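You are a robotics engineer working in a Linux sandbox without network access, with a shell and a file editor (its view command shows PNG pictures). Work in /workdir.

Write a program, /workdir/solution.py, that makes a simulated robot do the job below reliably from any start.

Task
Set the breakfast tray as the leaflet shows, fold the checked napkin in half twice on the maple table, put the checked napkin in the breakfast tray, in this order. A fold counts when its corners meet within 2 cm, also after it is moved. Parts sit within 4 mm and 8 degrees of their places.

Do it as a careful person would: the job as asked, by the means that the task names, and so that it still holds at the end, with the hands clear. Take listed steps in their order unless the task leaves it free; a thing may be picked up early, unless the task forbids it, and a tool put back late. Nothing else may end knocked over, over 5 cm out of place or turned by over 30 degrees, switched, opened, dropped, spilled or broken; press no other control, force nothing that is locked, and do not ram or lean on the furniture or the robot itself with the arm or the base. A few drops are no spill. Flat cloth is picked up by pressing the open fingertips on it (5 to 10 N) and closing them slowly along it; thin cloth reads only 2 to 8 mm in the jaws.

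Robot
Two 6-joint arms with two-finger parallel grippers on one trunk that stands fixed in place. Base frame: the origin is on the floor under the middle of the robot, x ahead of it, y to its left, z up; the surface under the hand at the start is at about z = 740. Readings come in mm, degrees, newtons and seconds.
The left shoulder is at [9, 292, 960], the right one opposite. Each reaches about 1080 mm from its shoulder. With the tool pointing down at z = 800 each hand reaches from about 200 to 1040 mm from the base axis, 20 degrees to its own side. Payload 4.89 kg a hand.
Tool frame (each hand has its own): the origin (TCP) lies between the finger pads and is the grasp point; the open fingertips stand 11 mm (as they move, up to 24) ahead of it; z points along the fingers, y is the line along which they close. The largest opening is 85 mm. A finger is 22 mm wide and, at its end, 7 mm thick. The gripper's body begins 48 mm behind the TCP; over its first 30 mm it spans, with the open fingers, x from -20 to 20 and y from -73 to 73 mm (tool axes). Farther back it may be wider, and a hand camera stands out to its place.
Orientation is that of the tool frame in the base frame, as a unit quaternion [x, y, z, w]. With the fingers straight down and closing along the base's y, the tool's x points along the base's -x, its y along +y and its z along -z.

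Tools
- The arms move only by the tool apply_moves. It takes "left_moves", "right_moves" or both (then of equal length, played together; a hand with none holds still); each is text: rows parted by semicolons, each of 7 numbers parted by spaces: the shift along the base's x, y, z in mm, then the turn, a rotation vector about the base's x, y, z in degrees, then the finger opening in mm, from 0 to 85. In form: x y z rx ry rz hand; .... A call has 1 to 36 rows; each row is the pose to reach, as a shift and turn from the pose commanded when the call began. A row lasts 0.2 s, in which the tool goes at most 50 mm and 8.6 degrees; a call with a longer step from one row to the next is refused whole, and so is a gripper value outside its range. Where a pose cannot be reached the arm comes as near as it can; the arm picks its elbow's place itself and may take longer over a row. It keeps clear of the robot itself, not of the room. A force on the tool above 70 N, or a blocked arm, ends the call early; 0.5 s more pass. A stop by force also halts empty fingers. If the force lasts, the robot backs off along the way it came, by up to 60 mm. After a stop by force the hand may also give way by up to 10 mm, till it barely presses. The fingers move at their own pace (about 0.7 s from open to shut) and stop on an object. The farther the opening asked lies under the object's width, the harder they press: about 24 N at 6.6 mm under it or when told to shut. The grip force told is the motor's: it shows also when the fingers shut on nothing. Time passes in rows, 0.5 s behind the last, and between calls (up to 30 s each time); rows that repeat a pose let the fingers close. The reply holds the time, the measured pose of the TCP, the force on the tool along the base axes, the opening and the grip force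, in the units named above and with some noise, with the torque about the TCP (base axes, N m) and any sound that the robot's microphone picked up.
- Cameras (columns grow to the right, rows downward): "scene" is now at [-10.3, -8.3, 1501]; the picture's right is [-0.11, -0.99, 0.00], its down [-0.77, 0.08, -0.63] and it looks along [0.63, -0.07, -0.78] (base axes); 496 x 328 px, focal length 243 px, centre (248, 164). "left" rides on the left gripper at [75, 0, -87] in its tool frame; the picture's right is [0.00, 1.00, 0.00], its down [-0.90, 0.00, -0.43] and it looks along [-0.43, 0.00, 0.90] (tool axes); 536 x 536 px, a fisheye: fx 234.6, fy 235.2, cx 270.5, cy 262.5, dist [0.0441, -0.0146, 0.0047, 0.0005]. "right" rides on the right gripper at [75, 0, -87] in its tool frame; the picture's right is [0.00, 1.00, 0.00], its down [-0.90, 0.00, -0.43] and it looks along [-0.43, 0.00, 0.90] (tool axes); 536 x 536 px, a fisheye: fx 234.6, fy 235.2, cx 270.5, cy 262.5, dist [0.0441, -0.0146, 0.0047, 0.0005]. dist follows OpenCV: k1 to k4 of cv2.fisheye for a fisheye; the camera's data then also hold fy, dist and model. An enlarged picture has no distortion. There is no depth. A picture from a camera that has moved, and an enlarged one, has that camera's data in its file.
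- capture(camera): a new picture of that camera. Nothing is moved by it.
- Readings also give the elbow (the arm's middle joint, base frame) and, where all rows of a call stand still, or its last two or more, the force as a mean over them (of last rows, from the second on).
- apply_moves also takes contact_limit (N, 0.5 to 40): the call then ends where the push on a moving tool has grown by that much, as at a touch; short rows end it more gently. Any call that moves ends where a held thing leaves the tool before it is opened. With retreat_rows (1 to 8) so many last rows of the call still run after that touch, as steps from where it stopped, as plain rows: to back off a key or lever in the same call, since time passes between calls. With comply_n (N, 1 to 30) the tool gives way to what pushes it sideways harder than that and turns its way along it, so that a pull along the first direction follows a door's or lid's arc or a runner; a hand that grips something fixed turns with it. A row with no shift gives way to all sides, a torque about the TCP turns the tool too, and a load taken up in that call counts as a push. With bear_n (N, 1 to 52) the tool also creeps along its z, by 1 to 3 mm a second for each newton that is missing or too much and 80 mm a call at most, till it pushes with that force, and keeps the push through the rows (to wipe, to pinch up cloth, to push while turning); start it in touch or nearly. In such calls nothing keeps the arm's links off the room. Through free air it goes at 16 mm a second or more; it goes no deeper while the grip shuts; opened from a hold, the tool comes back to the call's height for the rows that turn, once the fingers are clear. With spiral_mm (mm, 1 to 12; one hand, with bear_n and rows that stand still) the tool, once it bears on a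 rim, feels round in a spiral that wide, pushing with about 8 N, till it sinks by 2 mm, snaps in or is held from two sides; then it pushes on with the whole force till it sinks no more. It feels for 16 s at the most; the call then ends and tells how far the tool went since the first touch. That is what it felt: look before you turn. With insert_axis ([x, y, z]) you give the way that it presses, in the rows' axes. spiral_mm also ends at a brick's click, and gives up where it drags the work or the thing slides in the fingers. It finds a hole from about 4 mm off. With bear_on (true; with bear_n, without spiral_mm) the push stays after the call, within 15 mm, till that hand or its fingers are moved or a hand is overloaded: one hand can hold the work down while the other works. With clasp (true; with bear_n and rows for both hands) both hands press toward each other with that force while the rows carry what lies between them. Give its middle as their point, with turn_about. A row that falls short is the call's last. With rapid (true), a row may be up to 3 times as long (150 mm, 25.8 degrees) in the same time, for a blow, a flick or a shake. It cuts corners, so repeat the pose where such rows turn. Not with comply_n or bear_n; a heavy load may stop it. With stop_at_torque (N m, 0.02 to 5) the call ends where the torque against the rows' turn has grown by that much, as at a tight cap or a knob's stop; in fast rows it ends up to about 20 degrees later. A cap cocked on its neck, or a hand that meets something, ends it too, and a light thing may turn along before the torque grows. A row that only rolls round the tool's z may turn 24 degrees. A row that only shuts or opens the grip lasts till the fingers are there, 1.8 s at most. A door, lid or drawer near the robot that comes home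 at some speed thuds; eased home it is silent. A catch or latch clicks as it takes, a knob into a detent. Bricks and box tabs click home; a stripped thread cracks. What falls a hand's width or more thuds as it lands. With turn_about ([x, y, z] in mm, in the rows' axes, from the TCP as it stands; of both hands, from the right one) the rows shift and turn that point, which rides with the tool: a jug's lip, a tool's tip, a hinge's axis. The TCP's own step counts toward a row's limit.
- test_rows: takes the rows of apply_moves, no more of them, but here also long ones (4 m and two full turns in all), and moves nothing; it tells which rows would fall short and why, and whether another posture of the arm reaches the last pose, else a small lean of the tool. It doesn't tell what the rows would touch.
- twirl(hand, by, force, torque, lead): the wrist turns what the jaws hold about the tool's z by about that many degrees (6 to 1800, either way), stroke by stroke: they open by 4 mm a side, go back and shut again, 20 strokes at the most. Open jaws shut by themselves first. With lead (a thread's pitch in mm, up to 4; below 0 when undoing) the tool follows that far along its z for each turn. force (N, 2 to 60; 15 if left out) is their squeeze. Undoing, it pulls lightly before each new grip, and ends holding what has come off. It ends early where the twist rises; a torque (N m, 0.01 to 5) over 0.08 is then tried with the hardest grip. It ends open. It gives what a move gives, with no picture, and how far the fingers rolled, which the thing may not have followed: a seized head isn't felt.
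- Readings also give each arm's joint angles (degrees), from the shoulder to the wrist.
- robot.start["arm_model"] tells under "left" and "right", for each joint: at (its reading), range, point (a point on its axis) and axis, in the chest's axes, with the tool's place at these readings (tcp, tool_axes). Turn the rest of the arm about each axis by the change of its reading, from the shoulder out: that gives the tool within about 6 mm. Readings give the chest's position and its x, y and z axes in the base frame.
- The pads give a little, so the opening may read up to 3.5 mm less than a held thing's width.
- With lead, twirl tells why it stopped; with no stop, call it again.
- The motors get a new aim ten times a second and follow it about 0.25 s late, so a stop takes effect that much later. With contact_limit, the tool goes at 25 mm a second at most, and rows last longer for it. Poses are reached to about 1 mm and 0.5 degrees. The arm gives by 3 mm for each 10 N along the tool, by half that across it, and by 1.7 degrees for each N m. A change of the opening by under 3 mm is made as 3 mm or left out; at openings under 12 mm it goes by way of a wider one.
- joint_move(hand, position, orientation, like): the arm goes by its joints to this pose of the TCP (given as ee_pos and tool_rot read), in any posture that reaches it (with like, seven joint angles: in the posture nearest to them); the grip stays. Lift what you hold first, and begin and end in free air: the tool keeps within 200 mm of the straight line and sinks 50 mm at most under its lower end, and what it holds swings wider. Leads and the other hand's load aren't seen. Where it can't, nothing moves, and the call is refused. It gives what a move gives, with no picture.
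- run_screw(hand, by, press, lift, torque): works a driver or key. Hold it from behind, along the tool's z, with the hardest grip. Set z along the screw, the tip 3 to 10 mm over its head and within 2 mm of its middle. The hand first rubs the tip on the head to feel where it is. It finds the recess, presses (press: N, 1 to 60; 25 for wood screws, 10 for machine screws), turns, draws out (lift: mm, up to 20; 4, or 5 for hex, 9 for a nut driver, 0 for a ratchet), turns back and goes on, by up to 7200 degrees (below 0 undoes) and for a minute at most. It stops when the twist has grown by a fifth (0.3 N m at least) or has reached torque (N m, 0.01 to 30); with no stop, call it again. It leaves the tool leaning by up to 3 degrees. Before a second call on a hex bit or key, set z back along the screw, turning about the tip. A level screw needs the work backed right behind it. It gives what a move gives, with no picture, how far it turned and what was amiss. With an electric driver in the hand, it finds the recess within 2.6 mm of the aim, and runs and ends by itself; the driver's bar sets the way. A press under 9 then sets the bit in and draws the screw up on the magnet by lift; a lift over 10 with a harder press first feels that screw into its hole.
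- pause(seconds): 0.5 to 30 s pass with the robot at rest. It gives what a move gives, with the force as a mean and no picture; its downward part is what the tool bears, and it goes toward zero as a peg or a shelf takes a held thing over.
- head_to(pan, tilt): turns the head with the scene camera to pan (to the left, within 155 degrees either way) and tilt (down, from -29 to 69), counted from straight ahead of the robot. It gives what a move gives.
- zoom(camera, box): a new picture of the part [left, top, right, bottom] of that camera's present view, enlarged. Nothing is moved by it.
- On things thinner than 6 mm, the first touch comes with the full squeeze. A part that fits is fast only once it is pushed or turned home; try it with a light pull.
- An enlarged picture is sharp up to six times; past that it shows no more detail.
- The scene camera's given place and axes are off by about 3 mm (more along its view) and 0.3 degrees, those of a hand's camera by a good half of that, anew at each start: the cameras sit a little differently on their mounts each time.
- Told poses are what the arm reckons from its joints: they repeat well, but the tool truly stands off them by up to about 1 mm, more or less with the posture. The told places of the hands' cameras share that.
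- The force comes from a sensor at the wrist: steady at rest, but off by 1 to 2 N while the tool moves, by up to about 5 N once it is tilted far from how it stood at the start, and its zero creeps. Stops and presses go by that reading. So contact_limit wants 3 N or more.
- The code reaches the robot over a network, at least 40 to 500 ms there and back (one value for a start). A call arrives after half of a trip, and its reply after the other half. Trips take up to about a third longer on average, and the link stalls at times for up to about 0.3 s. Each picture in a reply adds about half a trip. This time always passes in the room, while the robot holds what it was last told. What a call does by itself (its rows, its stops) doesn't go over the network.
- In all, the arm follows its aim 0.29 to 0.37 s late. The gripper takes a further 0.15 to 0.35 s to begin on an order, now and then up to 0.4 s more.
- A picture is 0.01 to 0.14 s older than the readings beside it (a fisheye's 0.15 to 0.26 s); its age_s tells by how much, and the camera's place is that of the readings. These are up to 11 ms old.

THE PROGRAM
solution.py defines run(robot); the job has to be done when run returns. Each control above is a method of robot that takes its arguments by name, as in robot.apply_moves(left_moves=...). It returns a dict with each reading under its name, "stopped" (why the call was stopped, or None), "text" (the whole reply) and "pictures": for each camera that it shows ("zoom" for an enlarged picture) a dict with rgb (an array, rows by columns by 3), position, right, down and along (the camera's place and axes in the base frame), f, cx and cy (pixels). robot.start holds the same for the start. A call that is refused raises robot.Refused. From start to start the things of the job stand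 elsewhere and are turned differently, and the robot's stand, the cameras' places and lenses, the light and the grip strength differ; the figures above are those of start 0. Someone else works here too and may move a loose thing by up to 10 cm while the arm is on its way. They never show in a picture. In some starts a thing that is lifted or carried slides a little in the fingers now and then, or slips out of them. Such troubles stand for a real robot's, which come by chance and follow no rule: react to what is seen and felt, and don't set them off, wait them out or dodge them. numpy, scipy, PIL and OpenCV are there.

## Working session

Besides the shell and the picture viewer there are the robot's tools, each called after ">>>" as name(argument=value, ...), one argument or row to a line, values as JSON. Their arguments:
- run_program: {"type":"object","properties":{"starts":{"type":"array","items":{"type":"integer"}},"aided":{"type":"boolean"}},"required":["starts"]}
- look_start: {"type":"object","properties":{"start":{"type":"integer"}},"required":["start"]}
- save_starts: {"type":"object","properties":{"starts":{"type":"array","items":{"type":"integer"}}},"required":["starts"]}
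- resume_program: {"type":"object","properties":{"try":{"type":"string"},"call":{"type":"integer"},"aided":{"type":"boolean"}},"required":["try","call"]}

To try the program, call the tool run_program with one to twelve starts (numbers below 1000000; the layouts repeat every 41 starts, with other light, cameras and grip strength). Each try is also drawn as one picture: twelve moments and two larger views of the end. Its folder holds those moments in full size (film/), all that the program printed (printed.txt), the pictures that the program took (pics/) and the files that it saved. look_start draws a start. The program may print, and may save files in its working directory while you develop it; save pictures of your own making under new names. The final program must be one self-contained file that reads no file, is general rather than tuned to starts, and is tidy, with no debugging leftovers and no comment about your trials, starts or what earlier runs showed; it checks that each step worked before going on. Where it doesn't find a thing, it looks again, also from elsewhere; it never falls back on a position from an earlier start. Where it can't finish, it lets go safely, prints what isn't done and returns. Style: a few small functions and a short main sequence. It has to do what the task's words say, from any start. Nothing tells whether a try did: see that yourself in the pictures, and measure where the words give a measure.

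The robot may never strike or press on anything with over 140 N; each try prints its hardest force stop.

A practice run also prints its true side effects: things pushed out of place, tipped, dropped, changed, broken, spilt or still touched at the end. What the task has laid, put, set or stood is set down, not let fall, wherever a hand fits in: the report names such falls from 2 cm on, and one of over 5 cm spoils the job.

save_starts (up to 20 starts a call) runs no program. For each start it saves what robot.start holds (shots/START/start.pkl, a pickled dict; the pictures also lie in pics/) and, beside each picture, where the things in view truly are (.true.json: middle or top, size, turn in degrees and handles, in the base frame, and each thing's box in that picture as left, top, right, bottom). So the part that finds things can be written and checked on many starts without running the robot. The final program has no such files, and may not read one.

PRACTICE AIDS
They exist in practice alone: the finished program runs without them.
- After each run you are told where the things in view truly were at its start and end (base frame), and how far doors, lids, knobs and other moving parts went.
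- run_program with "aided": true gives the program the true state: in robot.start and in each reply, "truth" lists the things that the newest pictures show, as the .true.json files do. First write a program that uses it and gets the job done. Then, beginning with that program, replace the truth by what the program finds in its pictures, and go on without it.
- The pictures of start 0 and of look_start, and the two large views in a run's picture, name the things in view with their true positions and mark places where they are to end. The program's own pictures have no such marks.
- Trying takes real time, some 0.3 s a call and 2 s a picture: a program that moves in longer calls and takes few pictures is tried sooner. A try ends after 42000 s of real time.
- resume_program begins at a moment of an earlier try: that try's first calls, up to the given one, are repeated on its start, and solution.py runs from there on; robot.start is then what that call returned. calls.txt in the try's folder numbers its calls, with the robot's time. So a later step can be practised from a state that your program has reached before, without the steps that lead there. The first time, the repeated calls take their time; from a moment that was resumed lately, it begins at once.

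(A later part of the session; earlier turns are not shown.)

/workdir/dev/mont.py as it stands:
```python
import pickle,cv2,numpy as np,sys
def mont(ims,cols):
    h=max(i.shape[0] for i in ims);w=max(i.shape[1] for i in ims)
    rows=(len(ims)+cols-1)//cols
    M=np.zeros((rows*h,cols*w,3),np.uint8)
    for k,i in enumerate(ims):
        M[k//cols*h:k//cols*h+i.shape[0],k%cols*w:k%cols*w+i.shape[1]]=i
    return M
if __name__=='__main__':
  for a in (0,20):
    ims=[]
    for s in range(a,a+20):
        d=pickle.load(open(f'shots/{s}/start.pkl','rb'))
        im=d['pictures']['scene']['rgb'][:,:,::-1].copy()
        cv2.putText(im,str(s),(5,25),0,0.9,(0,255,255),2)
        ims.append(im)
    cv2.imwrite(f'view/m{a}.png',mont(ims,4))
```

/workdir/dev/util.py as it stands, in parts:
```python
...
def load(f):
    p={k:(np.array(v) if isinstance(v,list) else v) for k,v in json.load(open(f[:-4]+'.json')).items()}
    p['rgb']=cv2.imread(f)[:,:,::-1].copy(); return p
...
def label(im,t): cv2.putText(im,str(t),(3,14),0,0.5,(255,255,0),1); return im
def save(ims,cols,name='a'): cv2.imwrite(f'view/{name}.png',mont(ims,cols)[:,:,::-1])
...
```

>>> run_program(
  starts=[41,48,40,46,51,61,70,74,77,78,79,80],
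)

```text
start 41: the program ran to its end; ended at 715 s after 381 calls; force stops 0; side effects: none; picture: runs/031_start41/film.png
truly, at the start (base frame, mm): breakfast tray middle [704.0, -436.0, 751.0], turned -14.0 degrees; egg cup middle [717.0, 141.0, 766.0], turned -87.0 degrees; boiled egg middle [826.0, 148.0, 772.0], turned -87.0 degrees; egg cup middle [720.0, 61.0, 766.0], turned -87.0 degrees; boiled egg middle [830.0, 68.0, 772.0], turned -87.0 degrees; small salt shaker middle [635.0, 58.0, 772.0], turned -87.0 degrees; small pepper shaker middle [632.0, 137.0, 772.0], turned -87.0 degrees; checked napkin middle [800.0, -199.0, 763.0], its own corners [[850.0, -143.0, 749.0], [838.0, -255.0, 741.0], [856.0, -261.0, 741.0], [728.0, -199.0, 741.0]], 20% lying open; maple table top [722.0, -90.0, 740.0], turned -90.0 degrees; breakfast tray top [694.0, -474.0, 745.0], turned -14.0 degrees; teal t-shirt middle [705.0, 450.0, 777.0], its own corners (two of the hem, then the upper outer ends) [[623.0, 440.0, 746.0], [693.0, 454.0, 745.0], [752.0, 352.0, 745.0], [647.0, 524.0, 745.0]], the middle of its top edge [794.0, 424.0, 746.0], 20% lying open; small white wash tub middle [707.0, 435.0, 782.0], turned -90.0 degrees
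truly, at the end (base frame, mm): breakfast tray middle [704.0, -436.0, 751.0], turned -14.0 degrees; egg cup middle [647.0, -298.0, 767.0], turned -116.0 degrees; boiled egg middle [649.0, -296.0, 797.0], turned -113.0 degrees; egg cup middle [711.0, -313.0, 767.0], turned -115.0 degrees; boiled egg middle [714.0, -312.0, 797.0], turned -109.0 degrees; small salt shaker middle [770.0, -329.0, 773.0], turned -118.0 degrees; small pepper shaker middle [824.0, -342.0, 773.0], turned -126.0 degrees; checked napkin middle [678.0, -460.0, 749.0], its own corners [[596.0, -513.0, 748.0], [603.0, -519.0, 746.0], [600.0, -517.0, 746.0], [599.0, -512.0, 750.0]], 26% lying open; maple table top [722.0, -90.0, 740.0], turned -90.0 degrees; breakfast tray top [694.0, -474.0, 745.0], turned -14.0 degrees; teal t-shirt middle [705.0, 450.0, 777.0], its own corners (two of the hem, then the upper outer ends) [[623.0, 440.0, 746.0], [693.0, 454.0, 745.0], [752.0, 352.0, 745.0], [647.0, 524.0, 745.0]], the middle of its top edge [794.0, 424.0, 746.0], 20% lying open; small white wash tub middle [707.0, 435.0, 782.0], turned -90.0 degrees

start 48: the program ran to its end; ended at 585 s after 343 calls; force stops 0; side effects: none; picture: runs/031_start48/film.png
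truly, at the start (base frame, mm): breakfast tray middle [754.0, -591.0, 751.0], turned 154.0 degrees; egg cup middle [776.0, 46.0, 766.0], turned -89.0 degrees; boiled egg middle [886.0, 49.0, 772.0], turned -89.0 degrees; egg cup middle [777.0, -34.0, 766.0], turned -89.0 degrees; boiled egg middle [887.0, -31.0, 772.0], turned -89.0 degrees; small salt shaker middle [692.0, -36.0, 772.0], turned -89.0 degrees; small pepper shaker middle [691.0, 44.0, 772.0], turned -89.0 degrees; checked napkin middle [824.0, -295.0, 760.0], its own corners [[894.0, -246.0, 743.0], [868.0, -348.0, 741.0], [878.0, -366.0, 741.0], [705.0, -284.0, 741.0]], 25% lying open; maple table top [772.0, -190.0, 740.0], turned -90.0 degrees; breakfast tray top [771.0, -555.0, 745.0], turned 154.0 degrees; grey side tray middle [796.0, 46.0, 749.0], turned -89.0 degrees; teal t-shirt middle [755.0, 350.0, 777.0], its own corners (two of the hem, then the upper outer ends) [[673.0, 340.0, 746.0], [743.0, 354.0, 745.0], [802.0, 252.0, 745.0], [697.0, 424.0, 745.0]], the middle of its top edge [844.0, 324.0, 746.0], 20% lying open; small white wash tub middle [757.0, 335.0, 782.0], turned -90.0 degrees
truly, at the end (base frame, mm): breakfast tray middle [754.0, -590.0, 751.0], turned 154.0 degrees; egg cup middle [723.0, -710.0, 767.0], turned -151.0 degrees; boiled egg middle [725.0, -709.0, 797.0], turned -142.0 degrees; egg cup middle [781.0, -738.0, 767.0], turned -140.0 degrees; boiled egg middle [779.0, -739.0, 797.0], turned -138.0 degrees; small salt shaker middle [666.0, -682.0, 773.0], turned -144.0 degrees; small pepper shaker middle [616.0, -657.0, 773.0], turned -148.0 degrees; checked napkin middle [780.0, -545.0, 748.0], its own corners [[745.0, -456.0, 747.0], [743.0, -457.0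, 747.0], [739.0, -461.0, 746.0], [743.0, -457.0, 746.0]], 26% lying open; maple table top [772.0, -190.0, 740.0], turned -90.0 degrees; breakfast tray top [771.0, -555.0, 745.0], turned 154.0 degrees
truly, parts that move: trash can lid turns from 0 (shut) to 94 (open) degrees: -0 at the start, -0 to -0 on the way, -0 at the end

start 40: the program ran to its end; ended at 579 s after 423 calls; force stops 0; side effects: none; picture: runs/031_start40/film.png
truly, at the start (base frame, mm): breakfast tray middle [770.0, -570.0, 751.0], turned -94.0 degrees; egg cup middle [771.0, 86.0, 766.0], turned -87.0 degrees; boiled egg middle [881.0, 93.0, 772.0], turned -87.0 degrees; egg cup middle [775.0, 6.0, 766.0], turned -87.0 degrees; boiled egg middle [885.0, 13.0, 772.0], turned -87.0 degrees; small salt shaker middle [690.0, 2.0, 772.0], turned -87.0 degrees; small pepper shaker middle [686.0, 82.0, 772.0], turned -87.0 degrees; checked napkin middle [809.0, -290.0, 761.0], its own corners [[878.0, -238.0, 747.0], [831.0, -348.0, 741.0], [846.0, -378.0, 741.0], [742.0, -204.0, 741.0]], 22% lying open; maple table top [772.0, -140.0, 740.0], turned -90.0 degrees; breakfast tray top [731.0, -567.0, 745.0], turned -94.0 degrees; grey side tray middle [791.0, 87.0, 749.0], turned -87.0 degrees; small white wash tub middle [757.0, 385.0, 782.0], turned -90.0 degrees; teal t-shirt middle [755.0, 400.0, 777.0], its own corners (two of the hem, then the upper outer ends) [[673.0, 390.0, 746.0], [743.0, 404.0, 745.0], [802.0, 302.0, 745.0], [697.0, 474.0, 745.0]], the middle of its top edge [844.0, 374.0, 746.0], 20% lying open
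truly, at the end (base frame, mm): breakfast tray middle [770.0, -568.0, 751.0], turned -96.0 degrees; egg cup middle [898.0, -490.0, 767.0], turned -174.0 degrees; boiled egg middle [767.0, -126.0, 760.0], turned 4.0 degrees; egg cup middle [893.0, -556.0, 767.0], turned -169.0 degrees; boiled egg middle [891.0, -555.0, 797.0], turned -163.0 degrees; small salt shaker middle [690.0, 2.0, 772.0], turned -87.0 degrees; small pepper shaker middle [686.0, 82.0, 772.0], turned -87.0 degrees; checked napkin middle [518.0, 41.0, 747.0], its own corners [[494.0, -30.0, 741.0], [530.0, -142.0, 743.0], [461.0, 19.0, 741.0], [544.0, 196.0, 741.0]], 54% lying open; maple table top [772.0, -140.0, 740.0], turned -90.0 degrees; breakfast tray top [731.0, -564.0, 745.0], turned -96.0 degrees
Stopped, as the egg does not come to its place. Not done: set the breakfast tray, fold the napkin twice, put the napkin in the tray.

start 46: the program ran to its end; ended at 987 s after 597 calls; force stops 0; side effects: none; picture: runs/031_start46/film.png
truly, at the start (base frame, mm): breakfast tray middle [678.0, -298.0, 751.0], turned -112.0 degrees; egg cup middle [714.0, 246.0, 766.0], turned -91.0 degrees; boiled egg middle [824.0, 246.0, 772.0], turned -91.0 degrees; egg cup middle [713.0, 166.0, 766.0], turned -91.0 degrees; boiled egg middle [823.0, 166.0, 772.0], turned -91.0 degrees; small salt shaker middle [628.0, 167.0, 772.0], turned -91.0 degrees; small pepper shaker middle [629.0, 247.0, 772.0], turned -91.0 degrees; checked napkin middle [736.0, -84.0, 762.0], its own corners [[789.0, -29.0, 741.0], [764.0, -142.0, 741.0], [766.0, -150.0, 748.0], [664.0, -22.0, 742.0]], 22% lying open; maple table top [722.0, 10.0, 740.0], turned -90.0 degrees; breakfast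 tray top [642.0, -284.0, 745.0], turned -112.0 degrees; grey side tray middle [734.0, 246.0, 749.0], turned -91.0 degrees
truly, at the end (base frame, mm): breakfast tray middle [678.0, -298.0, 751.0], turned -112.0 degrees; egg cup middle [799.0, -321.0, 767.0], turned -114.0 degrees; boiled egg middle [797.0, -320.0, 797.0], turned -129.0 degrees; egg cup middle [823.0, -260.0, 767.0], turned -111.0 degrees; boiled egg middle [821.0, -259.0, 797.0], turned -106.0 degrees; small salt shaker middle [777.0, -378.0, 773.0], turned -115.0 degrees; small pepper shaker middle [755.0, -430.0, 773.0], turned -119.0 degrees; checked napkin middle [629.0, -261.0, 748.0], its own corners [[548.0, -305.0, 756.0], [545.0, -307.0, 746.0], [544.0, -311.0, 751.0], [548.0, -308.0, 756.0]], 26% lying open; maple table top [722.0, 10.0, 740.0], turned -90.0 degrees; breakfast tray top [642.0, -284.0, 745.0], turned -112.0 degrees; teal t-shirt middle [706.0, 549.0, 777.0], its own corners (two of the hem, then the upper outer ends) [[623.0, 540.0, 746.0], [693.0, 554.0, 745.0], [752.0, 452.0, 745.0], [647.0, 624.0, 745.0]], the middle of its top edge [794.0, 524.0, 746.0], 20% lying open; small white wash tub middle [707.0, 535.0, 782.0], turned -90.0 degrees

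start 51: the program ran to its end; ended at 553 s after 343 calls; force stops 0; side effects: none; picture: runs/031_start51/film.png
truly, at the start (base frame, mm): breakfast tray middle [690.0, -314.0, 751.0], turned -119.0 degrees; egg cup middle [721.0, 237.0, 766.0], turned -93.0 degrees; boiled egg middle [831.0, 234.0, 772.0], turned -93.0 degrees; egg cup middle [717.0, 157.0, 766.0], turned -93.0 degrees; boiled egg middle [827.0, 154.0, 772.0], turned -93.0 degrees; small salt shaker middle [632.0, 161.0, 772.0], turned -93.0 degrees; small pepper shaker middle [636.0, 241.0, 772.0], turned -93.0 degrees; checked napkin middle [711.0, -99.0, 760.0], its own corners [[782.0, -77.0, 741.0], [754.0, -175.0, 741.0], [758.0, -191.0, 741.0], [709.0, -16.0, 741.0]], 21% lying open; maple table top [722.0, 10.0, 740.0], turned -90.0 degrees; breakfast tray top [656.0, -295.0, 745.0], turned -119.0 degrees; grey side tray middle [741.0, 236.0, 749.0], turned -93.0 degrees; teal t-shirt middle [706.0, 549.0, 777.0], its own corners (two of the hem, then the upper outer ends) [[623.0, 540.0, 746.0], [693.0, 554.0, 745.0], [752.0, 452.0, 745.0], [647.0, 624.0, 745.0]], the middle of its top edge [794.0, 524.0, 746.0], 20% lying open; small white wash tub middle [707.0, 535.0, 782.0], turned -90.0 degrees
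truly, at the end (base frame, mm): breakfast tray middle [689.0, -313.0, 751.0], turned -119.0 degrees; egg cup middle [807.0, -352.0, 767.0], turned -121.0 degrees; boiled egg middle [809.0, -350.0, 797.0], turned -116.0 degrees; egg cup middle [838.0, -294.0, 767.0], turned -117.0 degrees; boiled egg middle [841.0, -293.0, 797.0], turned -112.0 degrees; small salt shaker middle [775.0, -405.0, 773.0], turned -122.0 degrees; small pepper shaker middle [748.0, -454.0, 773.0], turned -126.0 degrees; checked napkin middle [647.0, -278.0, 750.0], its own corners [[550.0, -298.0, 746.0], [566.0, -315.0, 751.0], [563.0, -318.0, 747.0], [555.0, -314.0, 746.0]], 27% lying open; maple table top [722.0, 10.0, 740.0], turned -90.0 degrees; breakfast tray top [655.0, -294.0, 745.0], turned -119.0 degrees; teal t-shirt middle [706.0, 549.0, 777.0], its own corners (two of the hem, then the upper outer ends) [[623.0, 540.0, 746.0], [693.0, 554.0, 745.0], [752.0, 452.0, 745.0], [647.0, 624.0, 745.0]], the middle of its top edge [794.0, 524.0, 746.0], 20% lying open; small white wash tub middle [707.0, 535.0, 782.0], turned -90.0 degrees

start 61: the program ran to its end; ended at 1271 s after 867 calls; force stops 0; side effects: none; picture: runs/031_start61/film.png
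truly, at the start (base frame, mm): breakfast tray middle [710.0, -598.0, 751.0], turned -74.0 degrees; egg cup middle [787.0, 80.0, 766.0], turned -90.0 degrees; boiled egg middle [897.0, 81.0, 772.0], turned -90.0 degrees; egg cup middle [787.0, 0.0, 766.0], turned -90.0 degrees; boiled egg middle [897.0, 1.0, 772.0], turned -90.0 degrees; small salt shaker middle [702.0, 0.0, 772.0], turned -90.0 degrees; small pepper shaker middle [702.0, 80.0, 772.0], turned -90.0 degrees; checked napkin middle [789.0, -222.0, 759.0], its own corners [[846.0, -170.0, 769.0], [819.0, -269.0, 741.0], [825.0, -319.0, 741.0], [702.0, -149.0, 741.0]], 26% lying open; maple table top [772.0, -140.0, 740.0], turned -90.0 degrees; breakfast tray top [672.0, -609.0, 745.0], turned -74.0 degrees; teal t-shirt middle [756.0, 399.0, 777.0], its own corners (two of the hem, then the upper outer ends) [[673.0, 390.0, 746.0], [743.0, 404.0, 745.0], [802.0, 302.0, 745.0], [697.0, 474.0, 745.0]], the middle of its top edge [844.0, 373.0, 746.0], 20% lying open; small white wash tub middle [757.0, 385.0, 782.0], turned -90.0 degrees
truly, at the end (base frame, mm): breakfast tray middle [710.0, -598.0, 751.0], turned -74.0 degrees; egg cup middle [800.0, -479.0, 767.0], turned -150.0 degrees; boiled egg middle [797.0, -479.0, 797.0], turned -144.0 degrees; egg cup middle [820.0, -542.0, 767.0], turned -152.0 degrees; boiled egg middle [822.0, -543.0, 797.0], turned -142.0 degrees; small salt shaker middle [837.0, -599.0, 773.0], turned -151.0 degrees; small pepper shaker middle [852.0, -653.0, 773.0], turned -37.0 degrees; checked napkin middle [674.0, -594.0, 750.0], its own corners [[590.0, -553.0, 749.0], [593.0, -552.0, 750.0], [584.0, -547.0, 746.0], [583.0, -552.0, 749.0]], 26% lying open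; maple table top [772.0, -140.0, 740.0], turned -90.0 degrees; breakfast tray top [672.0, -609.0, 745.0], turned -74.0 degrees
truly, parts that move: trash can lid turns from 0 (shut) to 94 (open) degrees: -0 at the start, -0 to -0 on the way, -0 at the end

start 70: the program ran to its end; ended at 1917 s after 1023 calls; force stops 0; side effects: none; picture: runs/031_start70/film.png
truly, at the start (base frame, mm): breakfast tray middle [868.0, -621.0, 751.0], turned 74.0 degrees; egg cup middle [719.0, 91.0, 766.0], turned -91.0 degrees; boiled egg middle [829.0, 91.0, 772.0], turned -91.0 degrees; egg cup middle [718.0, 11.0, 766.0], turned -91.0 degrees; boiled egg middle [828.0, 11.0, 772.0], turned -91.0 degrees; small salt shaker middle [633.0, 11.0, 772.0], turned -91.0 degrees; small pepper shaker middle [634.0, 91.0, 772.0], turned -91.0 degrees; checked napkin middle [693.0, -296.0, 762.0], its own corners [[765.0, -246.0, 755.0], [718.0, -354.0, 741.0], [667.0, -410.0, 745.0], [631.0, -209.0, 741.0]], 26% lying open; maple table top [722.0, -140.0, 740.0], turned -90.0 degrees; breakfast tray top [905.0, -632.0, 745.0], turned 74.0 degrees; grey side tray middle [739.0, 90.0, 749.0], turned -91.0 degrees
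truly, at the end (base frame, mm): breakfast tray middle [868.0, -621.0, 751.0], turned 74.0 degrees; egg cup middle [746.0, -609.0, 767.0], turned -101.0 degrees; boiled egg middle [744.0, -611.0, 797.0], turned -96.0 degrees; egg cup middle [727.0, -672.0, 767.0], turned 174.0 degrees; boiled egg middle [729.0, -674.0, 797.0], turned -180.0 degrees; small salt shaker middle [762.0, -551.0, 773.0], turned -99.0 degrees; small pepper shaker middle [778.0, -497.0, 773.0], turned -104.0 degrees; checked napkin middle [477.0, 12.0, 749.0], its own corners [[319.0, -44.0, 740.0], [539.0, -128.0, 760.0], [461.0, -43.0, 741.0], [448.0, 196.0, 749.0]], 61% lying open; maple table top [722.0, -140.0, 740.0], turned -90.0 degrees; breakfast tray top [906.0, -632.0, 745.0], turned 74.0 degrees; teal t-shirt middle [705.0, 400.0, 777.0], its own corners (two of the hem, then the upper outer ends) [[623.0, 390.0, 746.0], [693.0, 404.0, 745.0], [752.0, 302.0, 745.0], [647.0, 474.0, 745.0]], the middle of its top edge [794.0, 374.0, 746.0], 20% lying open; small white wash tub middle [707.0, 385.0, 782.0], turned -90.0 degrees
truly, parts that move: trash can lid turns from 0 (shut) to 94 (open) degrees: -0 at the start, -0 to -0 on the way, -0 at the end
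Stopped, as the napkin does not yield to the hands. Not done: fold the napkin twice, put the napkin in the tray.

start 74: the program ran to its end; ended at 596 s after 403 calls; force stops 0; side effects: none; picture: runs/031_start74/film.png
truly, at the start (base frame, mm): breakfast tray middle [713.0, -462.0, 751.0], turned -97.0 degrees; egg cup middle [731.0, 90.0, 766.0], turned -90.0 degrees; boiled egg middle [841.0, 92.0, 772.0], turned -90.0 degrees; egg cup middle [731.0, 10.0, 766.0], turned -90.0 degrees; boiled egg middle [841.0, 12.0, 772.0], turned -90.0 degrees; small salt shaker middle [646.0, 10.0, 772.0], turned -90.0 degrees; small pepper shaker middle [646.0, 90.0, 772.0], turned -90.0 degrees; checked napkin middle [715.0, -218.0, 761.0], its own corners [[786.0, -160.0, 742.0], [749.0, -286.0, 741.0], [763.0, -274.0, 741.0], [600.0, -178.0, 741.0]], 24% lying open; maple table top [722.0, -140.0, 740.0], turned -90.0 degrees; breakfast tray top [674.0, -457.0, 745.0], turned -97.0 degrees; grey side tray middle [751.0, 90.0, 749.0], turned -90.0 degrees
truly, at the end (base frame, mm): breakfast tray middle [713.0, -462.0, 751.0], turned -97.0 degrees; egg cup middle [836.0, -454.0, 767.0], turned -89.0 degrees; boiled egg middle [836.0, -452.0, 797.0], turned -87.0 degrees; egg cup middle [844.0, -389.0, 767.0], turned -86.0 degrees; boiled egg middle [845.0, -387.0, 797.0], turned -81.0 degrees; small salt shaker middle [828.0, -515.0, 773.0], turned -89.0 degrees; small pepper shaker middle [823.0, -570.0, 773.0], turned 176.0 degrees; checked napkin middle [657.0, -442.0, 748.0], its own corners [[583.0, -507.0, 748.0], [584.0, -502.0, 752.0], [584.0, -502.0, 746.0], [589.0, -511.0, 747.0]], 26% lying open; maple table top [722.0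, -140.0, 740.0], turned -90.0 degrees; breakfast tray top [674.0, -458.0, 745.0], turned -97.0 degrees; teal t-shirt middle [705.0, 400.0, 777.0], its own corners (two of the hem, then the upper outer ends) [[623.0, 390.0, 746.0], [693.0, 404.0, 745.0], [752.0, 302.0, 745.0], [647.0, 474.0, 745.0]], the middle of its top edge [794.0, 374.0, 746.0], 20% lying open; small white wash tub middle [707.0, 385.0, 782.0], turned -90.0 degrees

start 77: the program ran to its end; ended at 624 s after 390 calls; force stops 0; side effects: none; picture: runs/031_start77/film.png
truly, at the start (base frame, mm): breakfast tray middle [772.0, -433.0, 751.0], turned 167.0 degrees; egg cup middle [763.0, 131.0, 766.0], turned -86.0 degrees; boiled egg middle [873.0, 139.0, 772.0], turned -86.0 degrees; egg cup middle [768.0, 51.0, 766.0], turned -86.0 degrees; boiled egg middle [878.0, 59.0, 772.0], turned -86.0 degrees; small salt shaker middle [683.0, 45.0, 772.0], turned -86.0 degrees; small pepper shaker middle [678.0, 125.0, 772.0], turned -86.0 degrees; checked napkin middle [810.0, -148.0, 761.0], its own corners [[866.0, -104.0, 742.0], [831.0, -208.0, 742.0], [847.0, -227.0, 741.0], [739.0, -130.0, 741.0]], 21% lying open; maple table top [772.0, -90.0, 740.0], turned -90.0 degrees; breakfast tray top [781.0, -395.0, 745.0], turned 167.0 degrees; grey side tray middle [783.0, 132.0, 749.0], turned -86.0 degrees; teal t-shirt middle [756.0, 449.0, 777.0], its own corners (two of the hem, then the upper outer ends) [[673.0, 440.0, 746.0], [743.0, 454.0, 745.0], [802.0, 352.0, 745.0], [697.0, 524.0, 745.0]], the middle of its top edge [844.0, 423.0, 746.0], 20% lying open
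truly, at the end (base frame, mm): breakfast tray middle [772.0, -433.0, 751.0], turned 167.0 degrees; egg cup middle [766.0, -555.0, 767.0], turned -140.0 degrees; boiled egg middle [769.0, -555.0, 797.0], turned -132.0 degrees; egg cup middle [831.0, -571.0, 767.0], turned -132.0 degrees; boiled egg middle [829.0, -572.0, 797.0], turned -127.0 degrees; small salt shaker middle [707.0, -542.0, 773.0], turned -134.0 degrees; small pepper shaker middle [652.0, -529.0, 773.0], turned -139.0 degrees; checked napkin middle [789.0, -383.0, 749.0], its own corners [[728.0, -306.0, 752.0], [739.0, -304.0, 746.0], [739.0, -303.0, 747.0], [729.0, -306.0, 751.0]], 26% lying open; maple table top [772.0, -90.0, 740.0], turned -90.0 degrees; breakfast tray top [781.0, -395.0, 745.0], turned 167.0 degrees
truly, parts that move: trash can lid turns from 0 (shut) to 94 (open) degrees: -0 at the start, -0 to -0 on the way, -0 at the end

start 78: the program ran to its end; ended at 1590 s after 989 calls; force stops 0; side effects: none; picture: runs/031_start78/film.png
truly, at the start (base frame, mm): breakfast tray middle [745.0, -538.0, 751.0], turned -13.0 degrees; egg cup middle [714.0, 102.0, 766.0], turned -88.0 degrees; boiled egg middle [824.0, 107.0, 772.0], turned -88.0 degrees; egg cup middle [717.0, 22.0, 766.0], turned -88.0 degrees; boiled egg middle [827.0, 28.0, 772.0], turned -88.0 degrees; small salt shaker middle [632.0, 19.0, 772.0], turned -88.0 degrees; small pepper shaker middle [629.0, 99.0, 772.0], turned -88.0 degrees; checked napkin middle [713.0, -224.0, 760.0], its own corners [[771.0, -168.0, 741.0], [738.0, -280.0, 741.0], [757.0, -294.0, 741.0], [633.0, -120.0, 741.0]], 23% lying open; maple table top [722.0, -140.0, 740.0], turned -90.0 degrees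; breakfast tray top [736.0, -576.0, 745.0], turned -13.0 degrees; grey side tray middle [734.0, 103.0, 749.0], turned -88.0 degrees
truly, at the end (base frame, mm): breakfast tray middle [744.0, -538.0, 751.0], turned -13.0 degrees; egg cup middle [685.0, -399.0, 767.0], turned -126.0 degrees; boiled egg middle [687.0, -398.0, 797.0], turned -121.0 degrees; egg cup middle [750.0, -415.0, 767.0], turned -122.0 degrees; boiled egg middle [752.0, -413.0, 797.0], turned -117.0 degrees; small salt shaker middle [808.0, -429.0, 773.0], turned -126.0 degrees; small pepper shaker middle [864.0, -442.0, 773.0], turned -132.0 degrees; checked napkin middle [452.0, 131.0, 744.0], its own corners [[364.0, -6.0, 741.0], [375.0, 256.0, 741.0], [400.0, 246.0, 742.0], [425.0, -8.0, 749.0]], 51% lying open; maple table top [722.0, -140.0, 740.0], turned -90.0 degrees; breakfast tray top [735.0, -576.0, 745.0], turned -13.0 degrees; teal t-shirt middle [705.0, 400.0, 777.0], its own corners (two of the hem, then the upper outer ends) [[623.0, 390.0, 746.0], [693.0, 404.0, 745.0], [752.0, 302.0, 745.0], [647.0, 474.0, 745.0]], the middle of its top edge [794.0, 374.0, 746.0], 20% lying open; small white wash tub middle [707.0, 385.0, 782.0], turned -90.0 degrees
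Stopped, as the napkin does not yield to the hands. Not done: fold the napkin twice, put the napkin in the tray.

start 79: the program ran to its end; ended at 717 s after 492 calls; force stops 0; side effects: none; picture: runs/031_start79/film.png
truly, at the start (base frame, mm): breakfast tray middle [856.0, -511.0, 751.0], turned 100.0 degrees; egg cup middle [721.0, 186.0, 766.0], turned -91.0 degrees; boiled egg middle [831.0, 185.0, 772.0], turned -91.0 degrees; egg cup middle [719.0, 106.0, 766.0], turned -91.0 degrees; boiled egg middle [829.0, 105.0, 772.0], turned -91.0 degrees; small salt shaker middle [634.0, 109.0, 772.0], turned -91.0 degrees; small pepper shaker middle [636.0, 188.0, 772.0], turned -91.0 degrees; checked napkin middle [753.0, -199.0, 761.0], its own corners [[824.0, -154.0, 749.0], [799.0, -261.0, 742.0], [805.0, -260.0, 743.0], [683.0, -196.0, 741.0]], 21% lying open; maple table top [722.0, -40.0, 740.0], turned -90.0 degrees; breakfast tray top [895.0, -505.0, 745.0], turned 100.0 degrees; grey side tray middle [741.0, 186.0, 749.0], turned -91.0 degrees; breakfast tray leaflet middle [1027.0, -120.0, 873.0], turned -90.0 degrees
truly, at the end (base frame, mm): breakfast tray middle [856.0, -511.0, 751.0], turned 100.0 degrees; egg cup middle [742.0, -555.0, 767.0], turned -171.0 degrees; boiled egg middle [744.0, -554.0, 797.0], turned -175.0 degrees; egg cup middle [753.0, -620.0, 767.0], turned -167.0 degrees; boiled egg middle [755.0, -618.0, 797.0], turned -174.0 degrees; small salt shaker middle [730.0, -494.0, 773.0], turned -166.0 degrees; small pepper shaker middle [695.0, 261.0, 759.0], turned 2.0 degrees; checked napkin middle [462.0, 318.0, 754.0], its own corners [[542.0, 256.0, 741.0], [449.0, 191.0, 744.0],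 [364.0, 383.0, 741.0], [438.0, 391.0, 741.0]], 28% lying open; maple table top [722.0, -40.0, 740.0], turned -90.0 degrees; breakfast tray top [895.0, -505.0, 745.0], turned 100.0 degrees; teal t-shirt middle [705.0, 500.0, 777.0], its own corners (two of the hem, then the upper outer ends) [[623.0, 490.0, 746.0], [693.0, 504.0, 745.0], [752.0, 402.0, 745.0], [647.0, 574.0, 745.0]], the middle of its top edge [794.0, 474.0, 746.0], 20% lying open; small white wash tub middle [707.0, 485.0, 782.0], turned -90.0 degrees
truly, parts that move: trash can lid turns from 0 (shut) to 94 (open) degrees: -0 at the start, -0 to -0 on the way, -0 at the end
Stopped, as the pepper shaker does not come to its place. Not done: set the breakfast tray, fold the napkin twice, put the napkin in the tray.

start 80: the program ran to its end; ended at 580 s after 388 calls; force stops 0; side effects: none; picture: runs/031_start80/film.png
truly, at the start (base frame, mm): breakfast tray middle [707.0, -451.0, 751.0], turned -74.0 degrees; egg cup middle [734.0, 132.0, 766.0], turned -90.0 degrees; boiled egg middle [844.0, 133.0, 772.0], turned -90.0 degrees; egg cup middle [733.0, 52.0, 766.0], turned -90.0 degrees; boiled egg middle [843.0, 53.0, 772.0], turned -90.0 degrees; small salt shaker middle [648.0, 52.0, 772.0], turned -90.0 degrees; small pepper shaker middle [649.0, 132.0, 772.0], turned -90.0 degrees; checked napkin middle [808.0, -212.0, 763.0], its own corners [[882.0, -162.0, 747.0], [850.0, -266.0, 741.0], [870.0, -268.0, 741.0], [693.0, -176.0, 741.0]], 24% lying open; maple table top [722.0, -90.0, 740.0], turned -90.0 degrees; breakfast tray top [669.0, -461.0, 745.0], turned -74.0 degrees; grey side tray middle [754.0, 132.0, 749.0], turned -90.0 degrees
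truly, at the end (base frame, mm): breakfast tray middle [707.0, -451.0, 751.0], turned -74.0 degrees; egg cup middle [799.0, -332.0, 767.0], turned -166.0 degrees; boiled egg middle [798.0, -334.0, 797.0], turned -138.0 degrees; egg cup middle [818.0, -395.0, 767.0], turned -154.0 degrees; boiled egg middle [820.0, -395.0, 797.0], turned -149.0 degrees; small salt shaker middle [834.0, -453.0, 773.0], turned -158.0 degrees; small pepper shaker middle [848.0, -508.0, 773.0], turned -164.0 degrees; checked napkin middle [672.0, -443.0, 748.0], its own corners [[586.0, -406.0, 746.0], [586.0, -399.0, 750.0], [581.0, -402.0, 747.0], [585.0, -410.0, 746.0]], 26% lying open; maple table top [722.0, -90.0, 740.0], turned -90.0 degrees; breakfast tray top [670.0, -461.0, 745.0], turned -74.0 degrees; teal t-shirt middle [706.0, 449.0, 777.0], its own corners (two of the hem, then the upper outer ends) [[623.0, 440.0, 746.0], [693.0, 454.0, 745.0], [752.0, 352.0, 745.0], [647.0, 524.0, 745.0]], the middle of its top edge [794.0, 424.0, 746.0], 20% lying open; small white wash tub middle [707.0, 435.0, 782.0], turned -90.0 degrees
```

```bash
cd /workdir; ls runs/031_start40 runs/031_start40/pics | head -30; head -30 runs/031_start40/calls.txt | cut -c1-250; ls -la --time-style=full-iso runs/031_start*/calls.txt
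```

```text
runs/031_start40:
calls.txt
film
film.png
pics
printed.txt
solution.py

runs/031_start40/pics:
000_left.json
000_left.png
000_right.json
000_right.png
000_scene.json
000_scene.png
003_scene.json
003_scene.png
004_zoom.json
004_zoom.png
005_zoom.json
005_zoom.png
006_zoom.json
006_zoom.png
007_zoom.json
007_zoom.png
008_zoom.json
008_zoom.png
009_zoom.json
009_zoom.png
012_zoom.json
1 2.7 s apply_moves
2 4.1 s head_to
3 4.5 s capture
4 5.1 s zoom
5 5.6 s zoom
6 6.2 s zoom
7 6.7 s zoom
8 7.2 s zoom
9 7.7 s zoom
10 13.0 s apply_moves
11 13.4 s zoom
12 14.0 s zoom
13 14.6 s zoom
14 15.1 s zoom
15 17.7 s apply_moves
16 19.5 s apply_moves
17 21.8 s apply_moves
18 25.7 s apply_moves
19 27.9 s apply_moves
20 29.7 s apply_moves
21 31.2 s apply_moves
22 33.0 s apply_moves
23 35.3 s apply_moves
24 39.1 s apply_moves
25 41.9 s apply_moves
26 48.0 s apply_moves
27 50.8 s apply_moves
28 52.5 s apply_moves
29 55.6 s apply_moves
30 57.2 s apply_moves
-rw-r--r-- 1 agent agent  8272 1970-01-01 00:00:00.000000000 +0000 runs/031_start40/calls.txt
-rw-r--r-- 1 agent agent  7981 1970-01-01 00:00:00.000000000 +0000 runs/031_start41/calls.txt
-rw-r--r-- 1 agent agent 12779 1970-01-01 00:00:00.000000000 +0000 runs/031_start46/calls.txt
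-rw-r--r-- 1 agent agent  7119 1970-01-01 00:00:00.000000000 +0000 runs/031_start48/calls.txt
-rw-r--r-- 1 agent agent  7169 1970-01-01 00:00:00.000000000 +0000 runs/031_start51/calls.txt
-rw-r--r-- 1 agent agent 18720 1970-01-01 00:00:00.000000000 +0000 runs/031_start61/calls.txt
-rw-r--r-- 1 agent agent 22594 1970-01-01 00:00:00.000000000 +0000 runs/031_start70/calls.txt
-rw-r--r-- 1 agent agent  8423 1970-01-01 00:00:00.000000000 +0000 runs/031_start74/calls.txt
-rw-r--r-- 1 agent agent  8131 1970-01-01 00:00:00.000000000 +0000 runs/031_start77/calls.txt
-rw-r--r-- 1 agent agent 21878 1970-01-01 00:00:00.000000000 +0000 runs/031_start78/calls.txt
-rw-r--r-- 1 agent agent 10008 1970-01-01 00:00:00.000000000 +0000 runs/031_start79/calls.txt
-rw-r--r-- 1 agent agent  8086 1970-01-01 00:00:00.000000000 +0000 runs/031_start80/calls.txt
```

View /workdir/runs/031_start40/film.png

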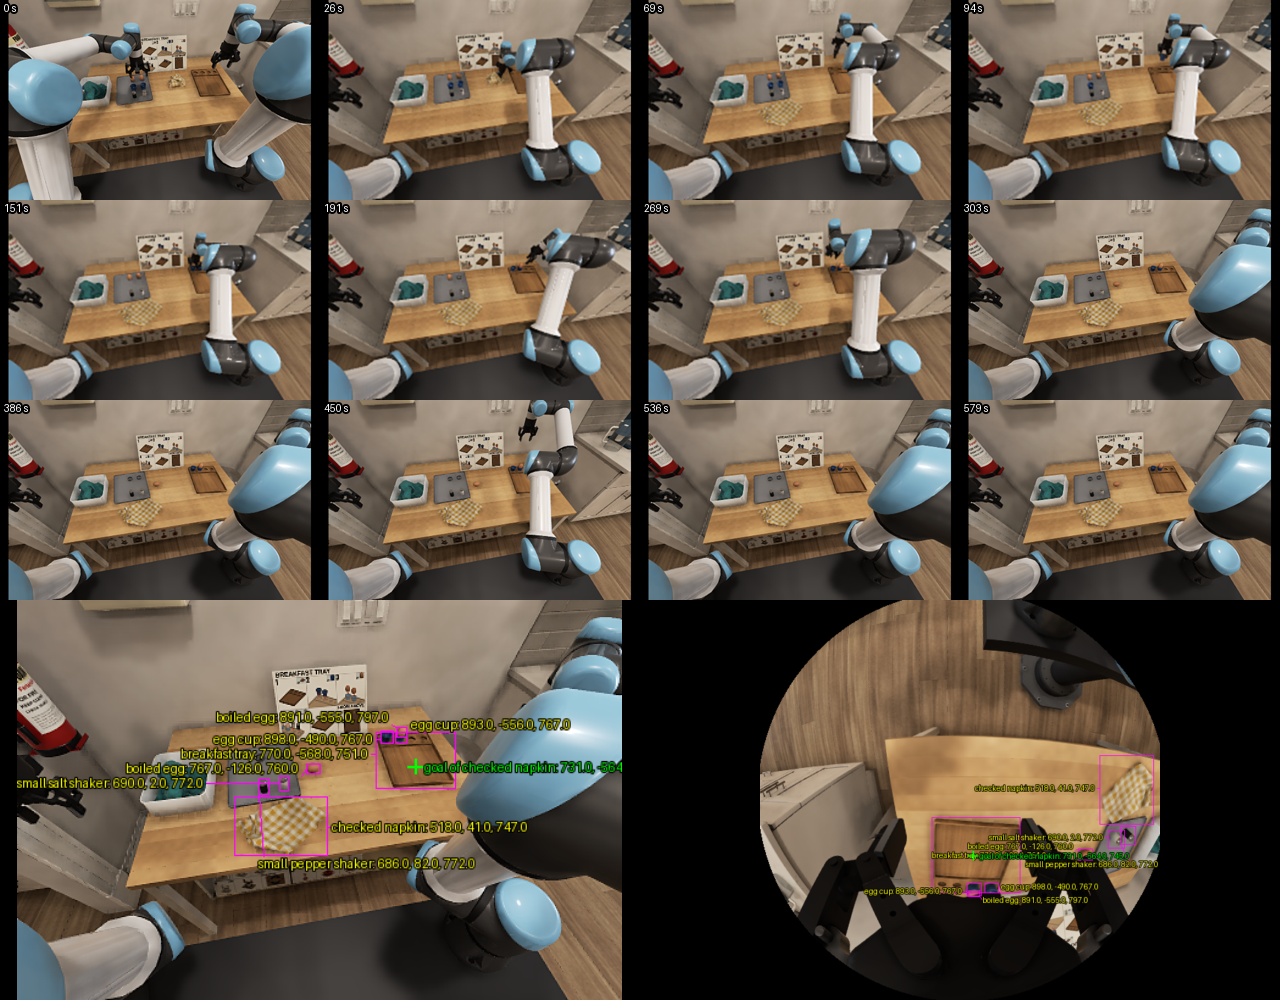

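```bash
cd /workdir && cat dev/util.py; cat dev/fallen_data.py; cat dev/views.py; cat runs/031_start40/pics/012_zoom.json; for s in 40 79; do echo; echo $s; awk '{printf "%s:%s%s ", $1, substr($4,1,1), (NF>4? "!" : "")}' runs/031_start$s/calls.txt | cut -c1-3500; done
```

```text
import json,glob,cv2,numpy as np,pickle,re,sys,os
sys.path.insert(0,os.path.dirname(__file__))
from mont import mont
def load(f):
    p={k:(np.array(v) if isinstance(v,list) else v) for k,v in json.load(open(f[:-4]+'.json')).items()}
    p['rgb']=cv2.imread(f)[:,:,::-1].copy(); return p
def runs(no): return sorted(glob.glob(f'runs/{no}_*'),key=lambda d:int(re.findall(r'\d+',d)[-1]))
def pics(d): return [f for f in sorted(glob.glob(d+'/pics/*.png')) if '/000_' not in f]
def label(im,t): cv2.putText(im,str(t),(3,14),0,0.5,(255,255,0),1); return im
def save(ims,cols,name='a'): cv2.imwrite(f'view/{name}.png',mont(ims,cols)[:,:,::-1])
def logged(d):
    """log entries of a run with the picture that was taken last before each"""
    LL=pickle.load(open(d+'/log.pkl','rb')); P=pics(d); shift=len(P)-max(x['npics'] for x in LL) if int(d.split('/')[-1][:3])<22 else 0
    for l in LL: l['file']=P[l['npics']+shift-1] if l['npics'] else None; l['start']=int(d.split('start')[1])
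    return LL
def calibrated(l):
    from scipy.spatial.transform import Rotation
    p=load(l['file'])
    if p['position'][2]<1400 and 'offset' in l:
        q=l['pose']['right']; p['position']=p['position']+Rotation.from_euler('ZXY',[q[3],q[5],180-q[4]],degrees=True).apply(l['offset'])
    return p
import sys; sys.path.insert(0,'dev'); sys.path.insert(0,'.')
from util import *
NAMES={'small salt shaker':'SALT','small pepper shaker':'PEPPER','egg cup':'CUP'}
def data():
    out=[]
    for no in ('027','028'):
      for d in runs(no):
        for l in logged(d):
            if l['tag']!='glance' or 'truth' not in l or l['pose']['right'][6] not in (54,73): continue
            kinds=('CUP',) if l['pose']['right'][6]==73 else ('SALT','PEPPER')
            near=[t for t in l['truth'] if NAMES.get(t['name']) in kinds and np.hypot(*(np.array(t['centre'][:2])-l['point'][:2]))<65]
            l['near']=near; l['kinds']=kinds; l['run']=d[5:]; out.append(l)
    return out
import sys; sys.path.insert(0,'dev')
from util import *
# usage: views.py RUNNO size cols tags(comma) [starts...]  : the top views of those stages, a row a start ('+' before the tags: no row breaks)
no,S,cols,tags=sys.argv[1],int(sys.argv[2]),int(sys.argv[3]),sys.argv[4]; only=sys.argv[5:]; ims=[]
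for d in runs(no):
    s=d.split('start')[1]
    if only and s not in only or not os.path.exists(d+'/log.pkl'): continue
    row=[label(cv2.resize(cv2.imread(f"{d}/v{l['view']:02d}.png")[:,:,::-1],(S,S),interpolation=cv2.INTER_AREA),f"     {s} {l['tag']}") for l in pickle.load(open(d+'/log.pkl','rb')) if l['tag'] in tags.strip('+').split(',') and 'view' in l]
    ims+=row+[np.zeros((S,S,3),np.uint8)]*(-len(row)%cols if tags[0]!='+' else 0)
save(ims,cols)
{"position": [813.6, -292.7, 1113.0], "right": [0.0009, 1.0, -0.0], "down": [0.9029, -0.0009, 0.4299], "along": [0.4299, -0.0004, -0.9029], "f": 697.9, "cx": 463.3, "cy": 773.3, "age_s": 0.217}
40
1:a 2:h 3:c 4:z 5:z 6:z 7:z 8:z 9:z 10:a 11:z 12:z 13:z 14:z 15:a 16:a 17:a 18:a 19:a 20:a 21:a 22:a 23:a 24:a 25:a 26:a 27:a 28:a 29:a 30:a 31:a 32:z 33:z 34:z 35:z 36:a 37:z 38:z 39:z 40:z 41:a 42:p 43:z 44:a 45:p 46:z 47:z 48:a 49:p 50:z 51:a 52:a 53:a 54:a 55:p 56:z 57:a 58:a 59:a 60:a 61:p 62:z 63:a 64:z 65:a 66:p 67:z 68:a 69:a 70:a 71:a 72:p 73:z 74:a 75:a 76:a 77:a 78:a 79:a 80:p 81:z 82:a 83:z 84:a 85:p 86:z 87:a 88:a 89:a 90:a 91:p 92:z 93:a 94:a 95:a 96:a 97:a 98:p 99:z 100:a 101:p 102:z 103:a 104:a 105:a 106:a 107:a 108:a 109:a 110:a 111:a 112:a 113:p 114:z 115:a 116:p 117:z 118:a 119:a 120:a 121:a 122:a 123:a 124:a 125:a 126:a 127:a 128:p 129:z 130:a 131:p 132:z 133:a 134:a 135:z 136:a 137:p 138:z 139:a 140:a 141:a 142:a 143:a 144:p 145:z 146:a 147:a 148:a 149:z 150:a 151:z 152:a 153:h 154:c 155:z 156:z 157:z 158:z 159:z 160:z 161:a 162:p 163:z 164:a 165:z 166:a 167:z 168:a 169:h 170:c 171:z 172:z 173:z 174:z 175:z 176:z 177:a 178:p 179:z 180:a 181:z 182:a 183:z 184:a 185:h 186:c 187:z 188:z 189:z 190:z 191:z 192:z 193:a 194:p 195:z 196:a 197:z 198:a 199:z 200:a 201:h 202:c 203:z 204:z 205:z 206:z 207:z 208:z 209:a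 210:p 211:z 212:a 213:z 214:a 215:z 216:a 217:h 218:c 219:z 220:z 221:z 222:z 223:z 224:z 225:a 226:p 227:z 228:a 229:z 230:a 231:z 232:a 233:h 234:c 235:z 236:z 237:z 238:z 239:z 240:z 241:a 242:p 243:z 244:a 245:z 246:a 247:z 248:a 249:h 250:c 251:z 252:z 253:z 254:z 255:z 256:z 257:a 258:p 259:z 260:a 261:z 262:a 263:z 264:a 265:h 266:c 267:z 268:z 269:z 270:z 271:z 272:z 273:a 274:p 275:z 276:a 277:z 278:a 279:z 280:a 281:h 282:c 283:z 284:z 285:z 286:z 287:z 288:z 289:a 290:p 291:z 292:a 293:z 294:a 295:z 296:a 297:h 298:c 299:z 300:z 301:z 302:z 303:z 304:z 305:a 306:p 307:z 308:a 309:z 310:a 311:z 312:a 313:h 314:c 315:z 316:z 317:z 318:z 319:z 320:z 321:a 322:p 323:z 324:a 325:z 326:a 327:z 328:a 329:h 330:c 331:z 332:z 333:z 334:z 335:z 336:z 337:a 338:p 339:z 340:a 341:z 342:a 343:z 344:a 345:h 346:c 347:z 348:z 349:z 350:z 351:z 352:z 353:a 354:p 355:z 356:a 357:z 358:a 359:z 360:a 361:h 362:c 363:z 364:z 365:z 366:z 367:z 368:z 369:a 370:p 371:z 372:a 373:z 374:a 375:z 376:a 377:h 378:c 379:z 380:z 381:z 382:z 383:z 384:z 385:a 386:p 387:z 388:a 389:z 390:a 391:z 392:a 393:h 394:c 395:z 396:z 397:z 398:z 399:z 400:z 401:a 402:p 403:z 404:a 405:z 406:a 407:z 408:a 409:h 410:c 411:z 412:z 413:z 414:z 415:z 416:z 417:a 418:p 419:z 420:a 421:a 422:a 423:a 

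79
1:a 2:h 3:c 4:z 5:z 6:z 7:z 8:z 9:z 10:a 11:z 12:z 13:z 14:z 15:a 16:a 17:a 18:a 19:a 20:a 21:a 22:a 23:a 24:a 25:a 26:z 27:z 28:z 29:z 30:a 31:p 32:z 33:a 34:p 35:z 36:z 37:a 38:p 39:z 40:a 41:a 42:a 43:a 44:p 45:z 46:a 47:a 48:a 49:a 50:p 51:z 52:a 53:z 54:a 55:p 56:z 57:a 58:a 59:a 60:a 61:p 62:z 63:a 64:a 65:a 66:a 67:p 68:z 69:a 70:z 71:a 72:p 73:z 74:a 75:a 76:a 77:a 78:p 79:z 80:a 81:a 82:a 83:a 84:a 85:p 86:z 87:a 88:p 89:z 90:a 91:a 92:a 93:a 94:a 95:a 96:a 97:a 98:a 99:a 100:p 101:z 102:a 103:p 104:z 105:a 106:a 107:z 108:a 109:p 110:z 111:a 112:a 113:a 114:a 115:p 116:z 117:a 118:a 119:a 120:a 121:a 122:p 123:z 124:a 125:p 126:z 127:a 128:a 129:a 130:a 131:a 132:a 133:a 134:a 135:a 136:a 137:p 138:z 139:a 140:p 141:z 142:a 143:a 144:z 145:a 146:p 147:z 148:a 149:a 150:a 151:a 152:p 153:z 154:a 155:a 156:a 157:a 158:p 159:z 160:a 161:z 162:a 163:p 164:z 165:a 166:a 167:a 168:a 169:a 170:a 171:z 172:a 173:p 174:z 175:a 176:a 177:a 178:a 179:a 180:p 181:z 182:a 183:a 184:a 185:z 186:a 187:z 188:a 189:h 190:c 191:z 192:z 193:z 194:z 195:z 196:z 197:a 198:p 199:z 200:a 201:a 202:a 203:a 204:a 205:a 206:a 207:a 208:a 209:z 210:a 211:z 212:a 213:h 214:c 215:z 216:z 217:z 218:z 219:z 220:z 221:a 222:p 223:z 224:a 225:a 226:a 227:a 228:a 229:a 230:a 231:a 232:a 233:z 234:a 235:p 236:z 237:a 238:a 239:a 240:a 241:a 242:p 243:z 244:a 245:a 246:a 247:z 248:a 249:z 250:a 251:h 252:c 253:z 254:z 255:z 256:z 257:z 258:z 259:a 260:p 261:z 262:a 263:a 264:a 265:a 266:a 267:a 268:a 269:a 270:a 271:a 272:a 273:a 274:a 275:z 276:a 277:p 278:z 279:a 280:z 281:a 282:z 283:a 284:h 285:c 286:z 287:z 288:z 289:z 290:z 291:z 292:a 293:p 294:z 295:a 296:z 297:a 298:z 299:a 300:h 301:c 302:z 303:z 304:z 305:z 306:z 307:z 308:a 309:p 310:z 311:a 312:a 313:a 314:a 315:a 316:a 317:a 318:a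 319:a 320:a 321:a 322:a 323:a 324:z 325:a 326:z 327:a 328:h 329:c 330:z 331:z 332:z 333:z 334:z 335:z 336:a 337:p 338:z 339:a 340:z 341:a 342:z 343:a 344:h 345:c 346:z 347:z 348:z 349:z 350:z 351:z 352:a 353:p 354:z 355:a 356:z 357:a 358:z 359:a 360:h 361:c 362:z 363:z 364:z 365:z 366:z 367:z 368:a 369:p 370:z 371:a 372:z 373:a 374:z 375:a 376:h 377:c 378:z 379:z 380:z 381:z 382:z 383:z 384:a 385:p 386:z 387:a 388:a 389:a 390:a 391:a 392:a 393:a 394:a 395:a 396:a 397:a 398:a 399:a 400:z 401:a 402:z 403:a 404:h 405:c 406:z 407:z 408:z 409:z 410:z 411:z 412:a 413:p 414:z 415:a 416:z 417:a 418:z 419:a 420:h 421:c 422:z 423:z 424:z 425:z 426:z 427:z 428:a 429:p 430:z 431:a 432:z 433:a 434:z 435:a 436:h 437:c 438:z 439:z 440:z 441:z 442:z 443:z 444:a 445:p 446:z 447:a 448:z 449:a 450:z 451:a 452:h 453:c 454:z 455:z 456:z 457:z 458:z 459:z 460:a 461:p 462:z 463:a 464:a 465:a 466:a 467:a 468:a 469:a 470:a 471:a 472:a 473:a 474:a 475:a 476:z 477:a 478:z 479:a 480:h 481:c 482:z 483:z 484:z 485:z 486:z 487:z 488:a 489:p 490:z 491:a 492:a 
```

```bash
cd /workdir && cat > dev/glances.py <<'EOF'
import sys; sys.path.insert(0,'dev')
from util import *
# usage: glances.py RUN_START first last cols size: the zooms after a pause
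d='runs/'+sys.argv[1]; C={int(l.split()[0]):l.split()[3] for l in open(d+'/calls.txt')}; ims=[]
for n,k in C.items():
    if k=='zoom' and C[n-1]=='pause' and int(sys.argv[2])<=n<=int(sys.argv[3]):
        im=load(f'{d}/pics/{n:03d}_zoom.png')['rgb']; S=int(sys.argv[5]); ims.append(label(cv2.resize(im,(S,S),interpolation=cv2.INTER_AREA),n))
save(ims,int(sys.argv[4]))
EOF
python dev/glances.py 031_start79 160 492 6 240; cp view/a.png view/b.png; python dev/glances.py 031_start40 135 260 5 240
```

```text
Traceback (most recent call last):
  File "/workdir/dev/glances.py", line 7, in <module>
    im=load(f'{d}/pics/{n:03d}_zoom.png')['rgb']; S=int(sys.argv[5]); ims.append(label(cv2.resize(im,(S,S),interpolation=cv2.INTER_AREA),n))
       ~~~~^^^^^^^^^^^^^^^^^^^^^^^^^^^^^^
  File "/workdir/dev/util.py", line 5, in load
    p={k:(np.array(v) if isinstance(v,list) else v) for k,v in json.load(open(f[:-4]+'.json')).items()}
                                                                         ~~~~^^^^^^^^^^^^^^^^
FileNotFoundError: [Errno 2] No such file or directory: 'runs/031_start79/pics/164_zoom.json'
Traceback (most recent call last):
  File "/workdir/dev/glances.py", line 7, in <module>
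    im=load(f'{d}/pics/{n:03d}_zoom.png')['rgb']; S=int(sys.argv[5]); ims.append(label(cv2.resize(im,(S,S),interpolation=cv2.INTER_AREA),n))
       ~~~~^^^^^^^^^^^^^^^^^^^^^^^^^^^^^^
  File "/workdir/dev/util.py", line 5, in load
    p={k:(np.array(v) if isinstance(v,list) else v) for k,v in json.load(open(f[:-4]+'.json')).items()}
                                                                         ~~~~^^^^^^^^^^^^^^^^
FileNotFoundError: [Errno 2] No such file or directory: 'runs/031_start40/pics/138_zoom.json'
```

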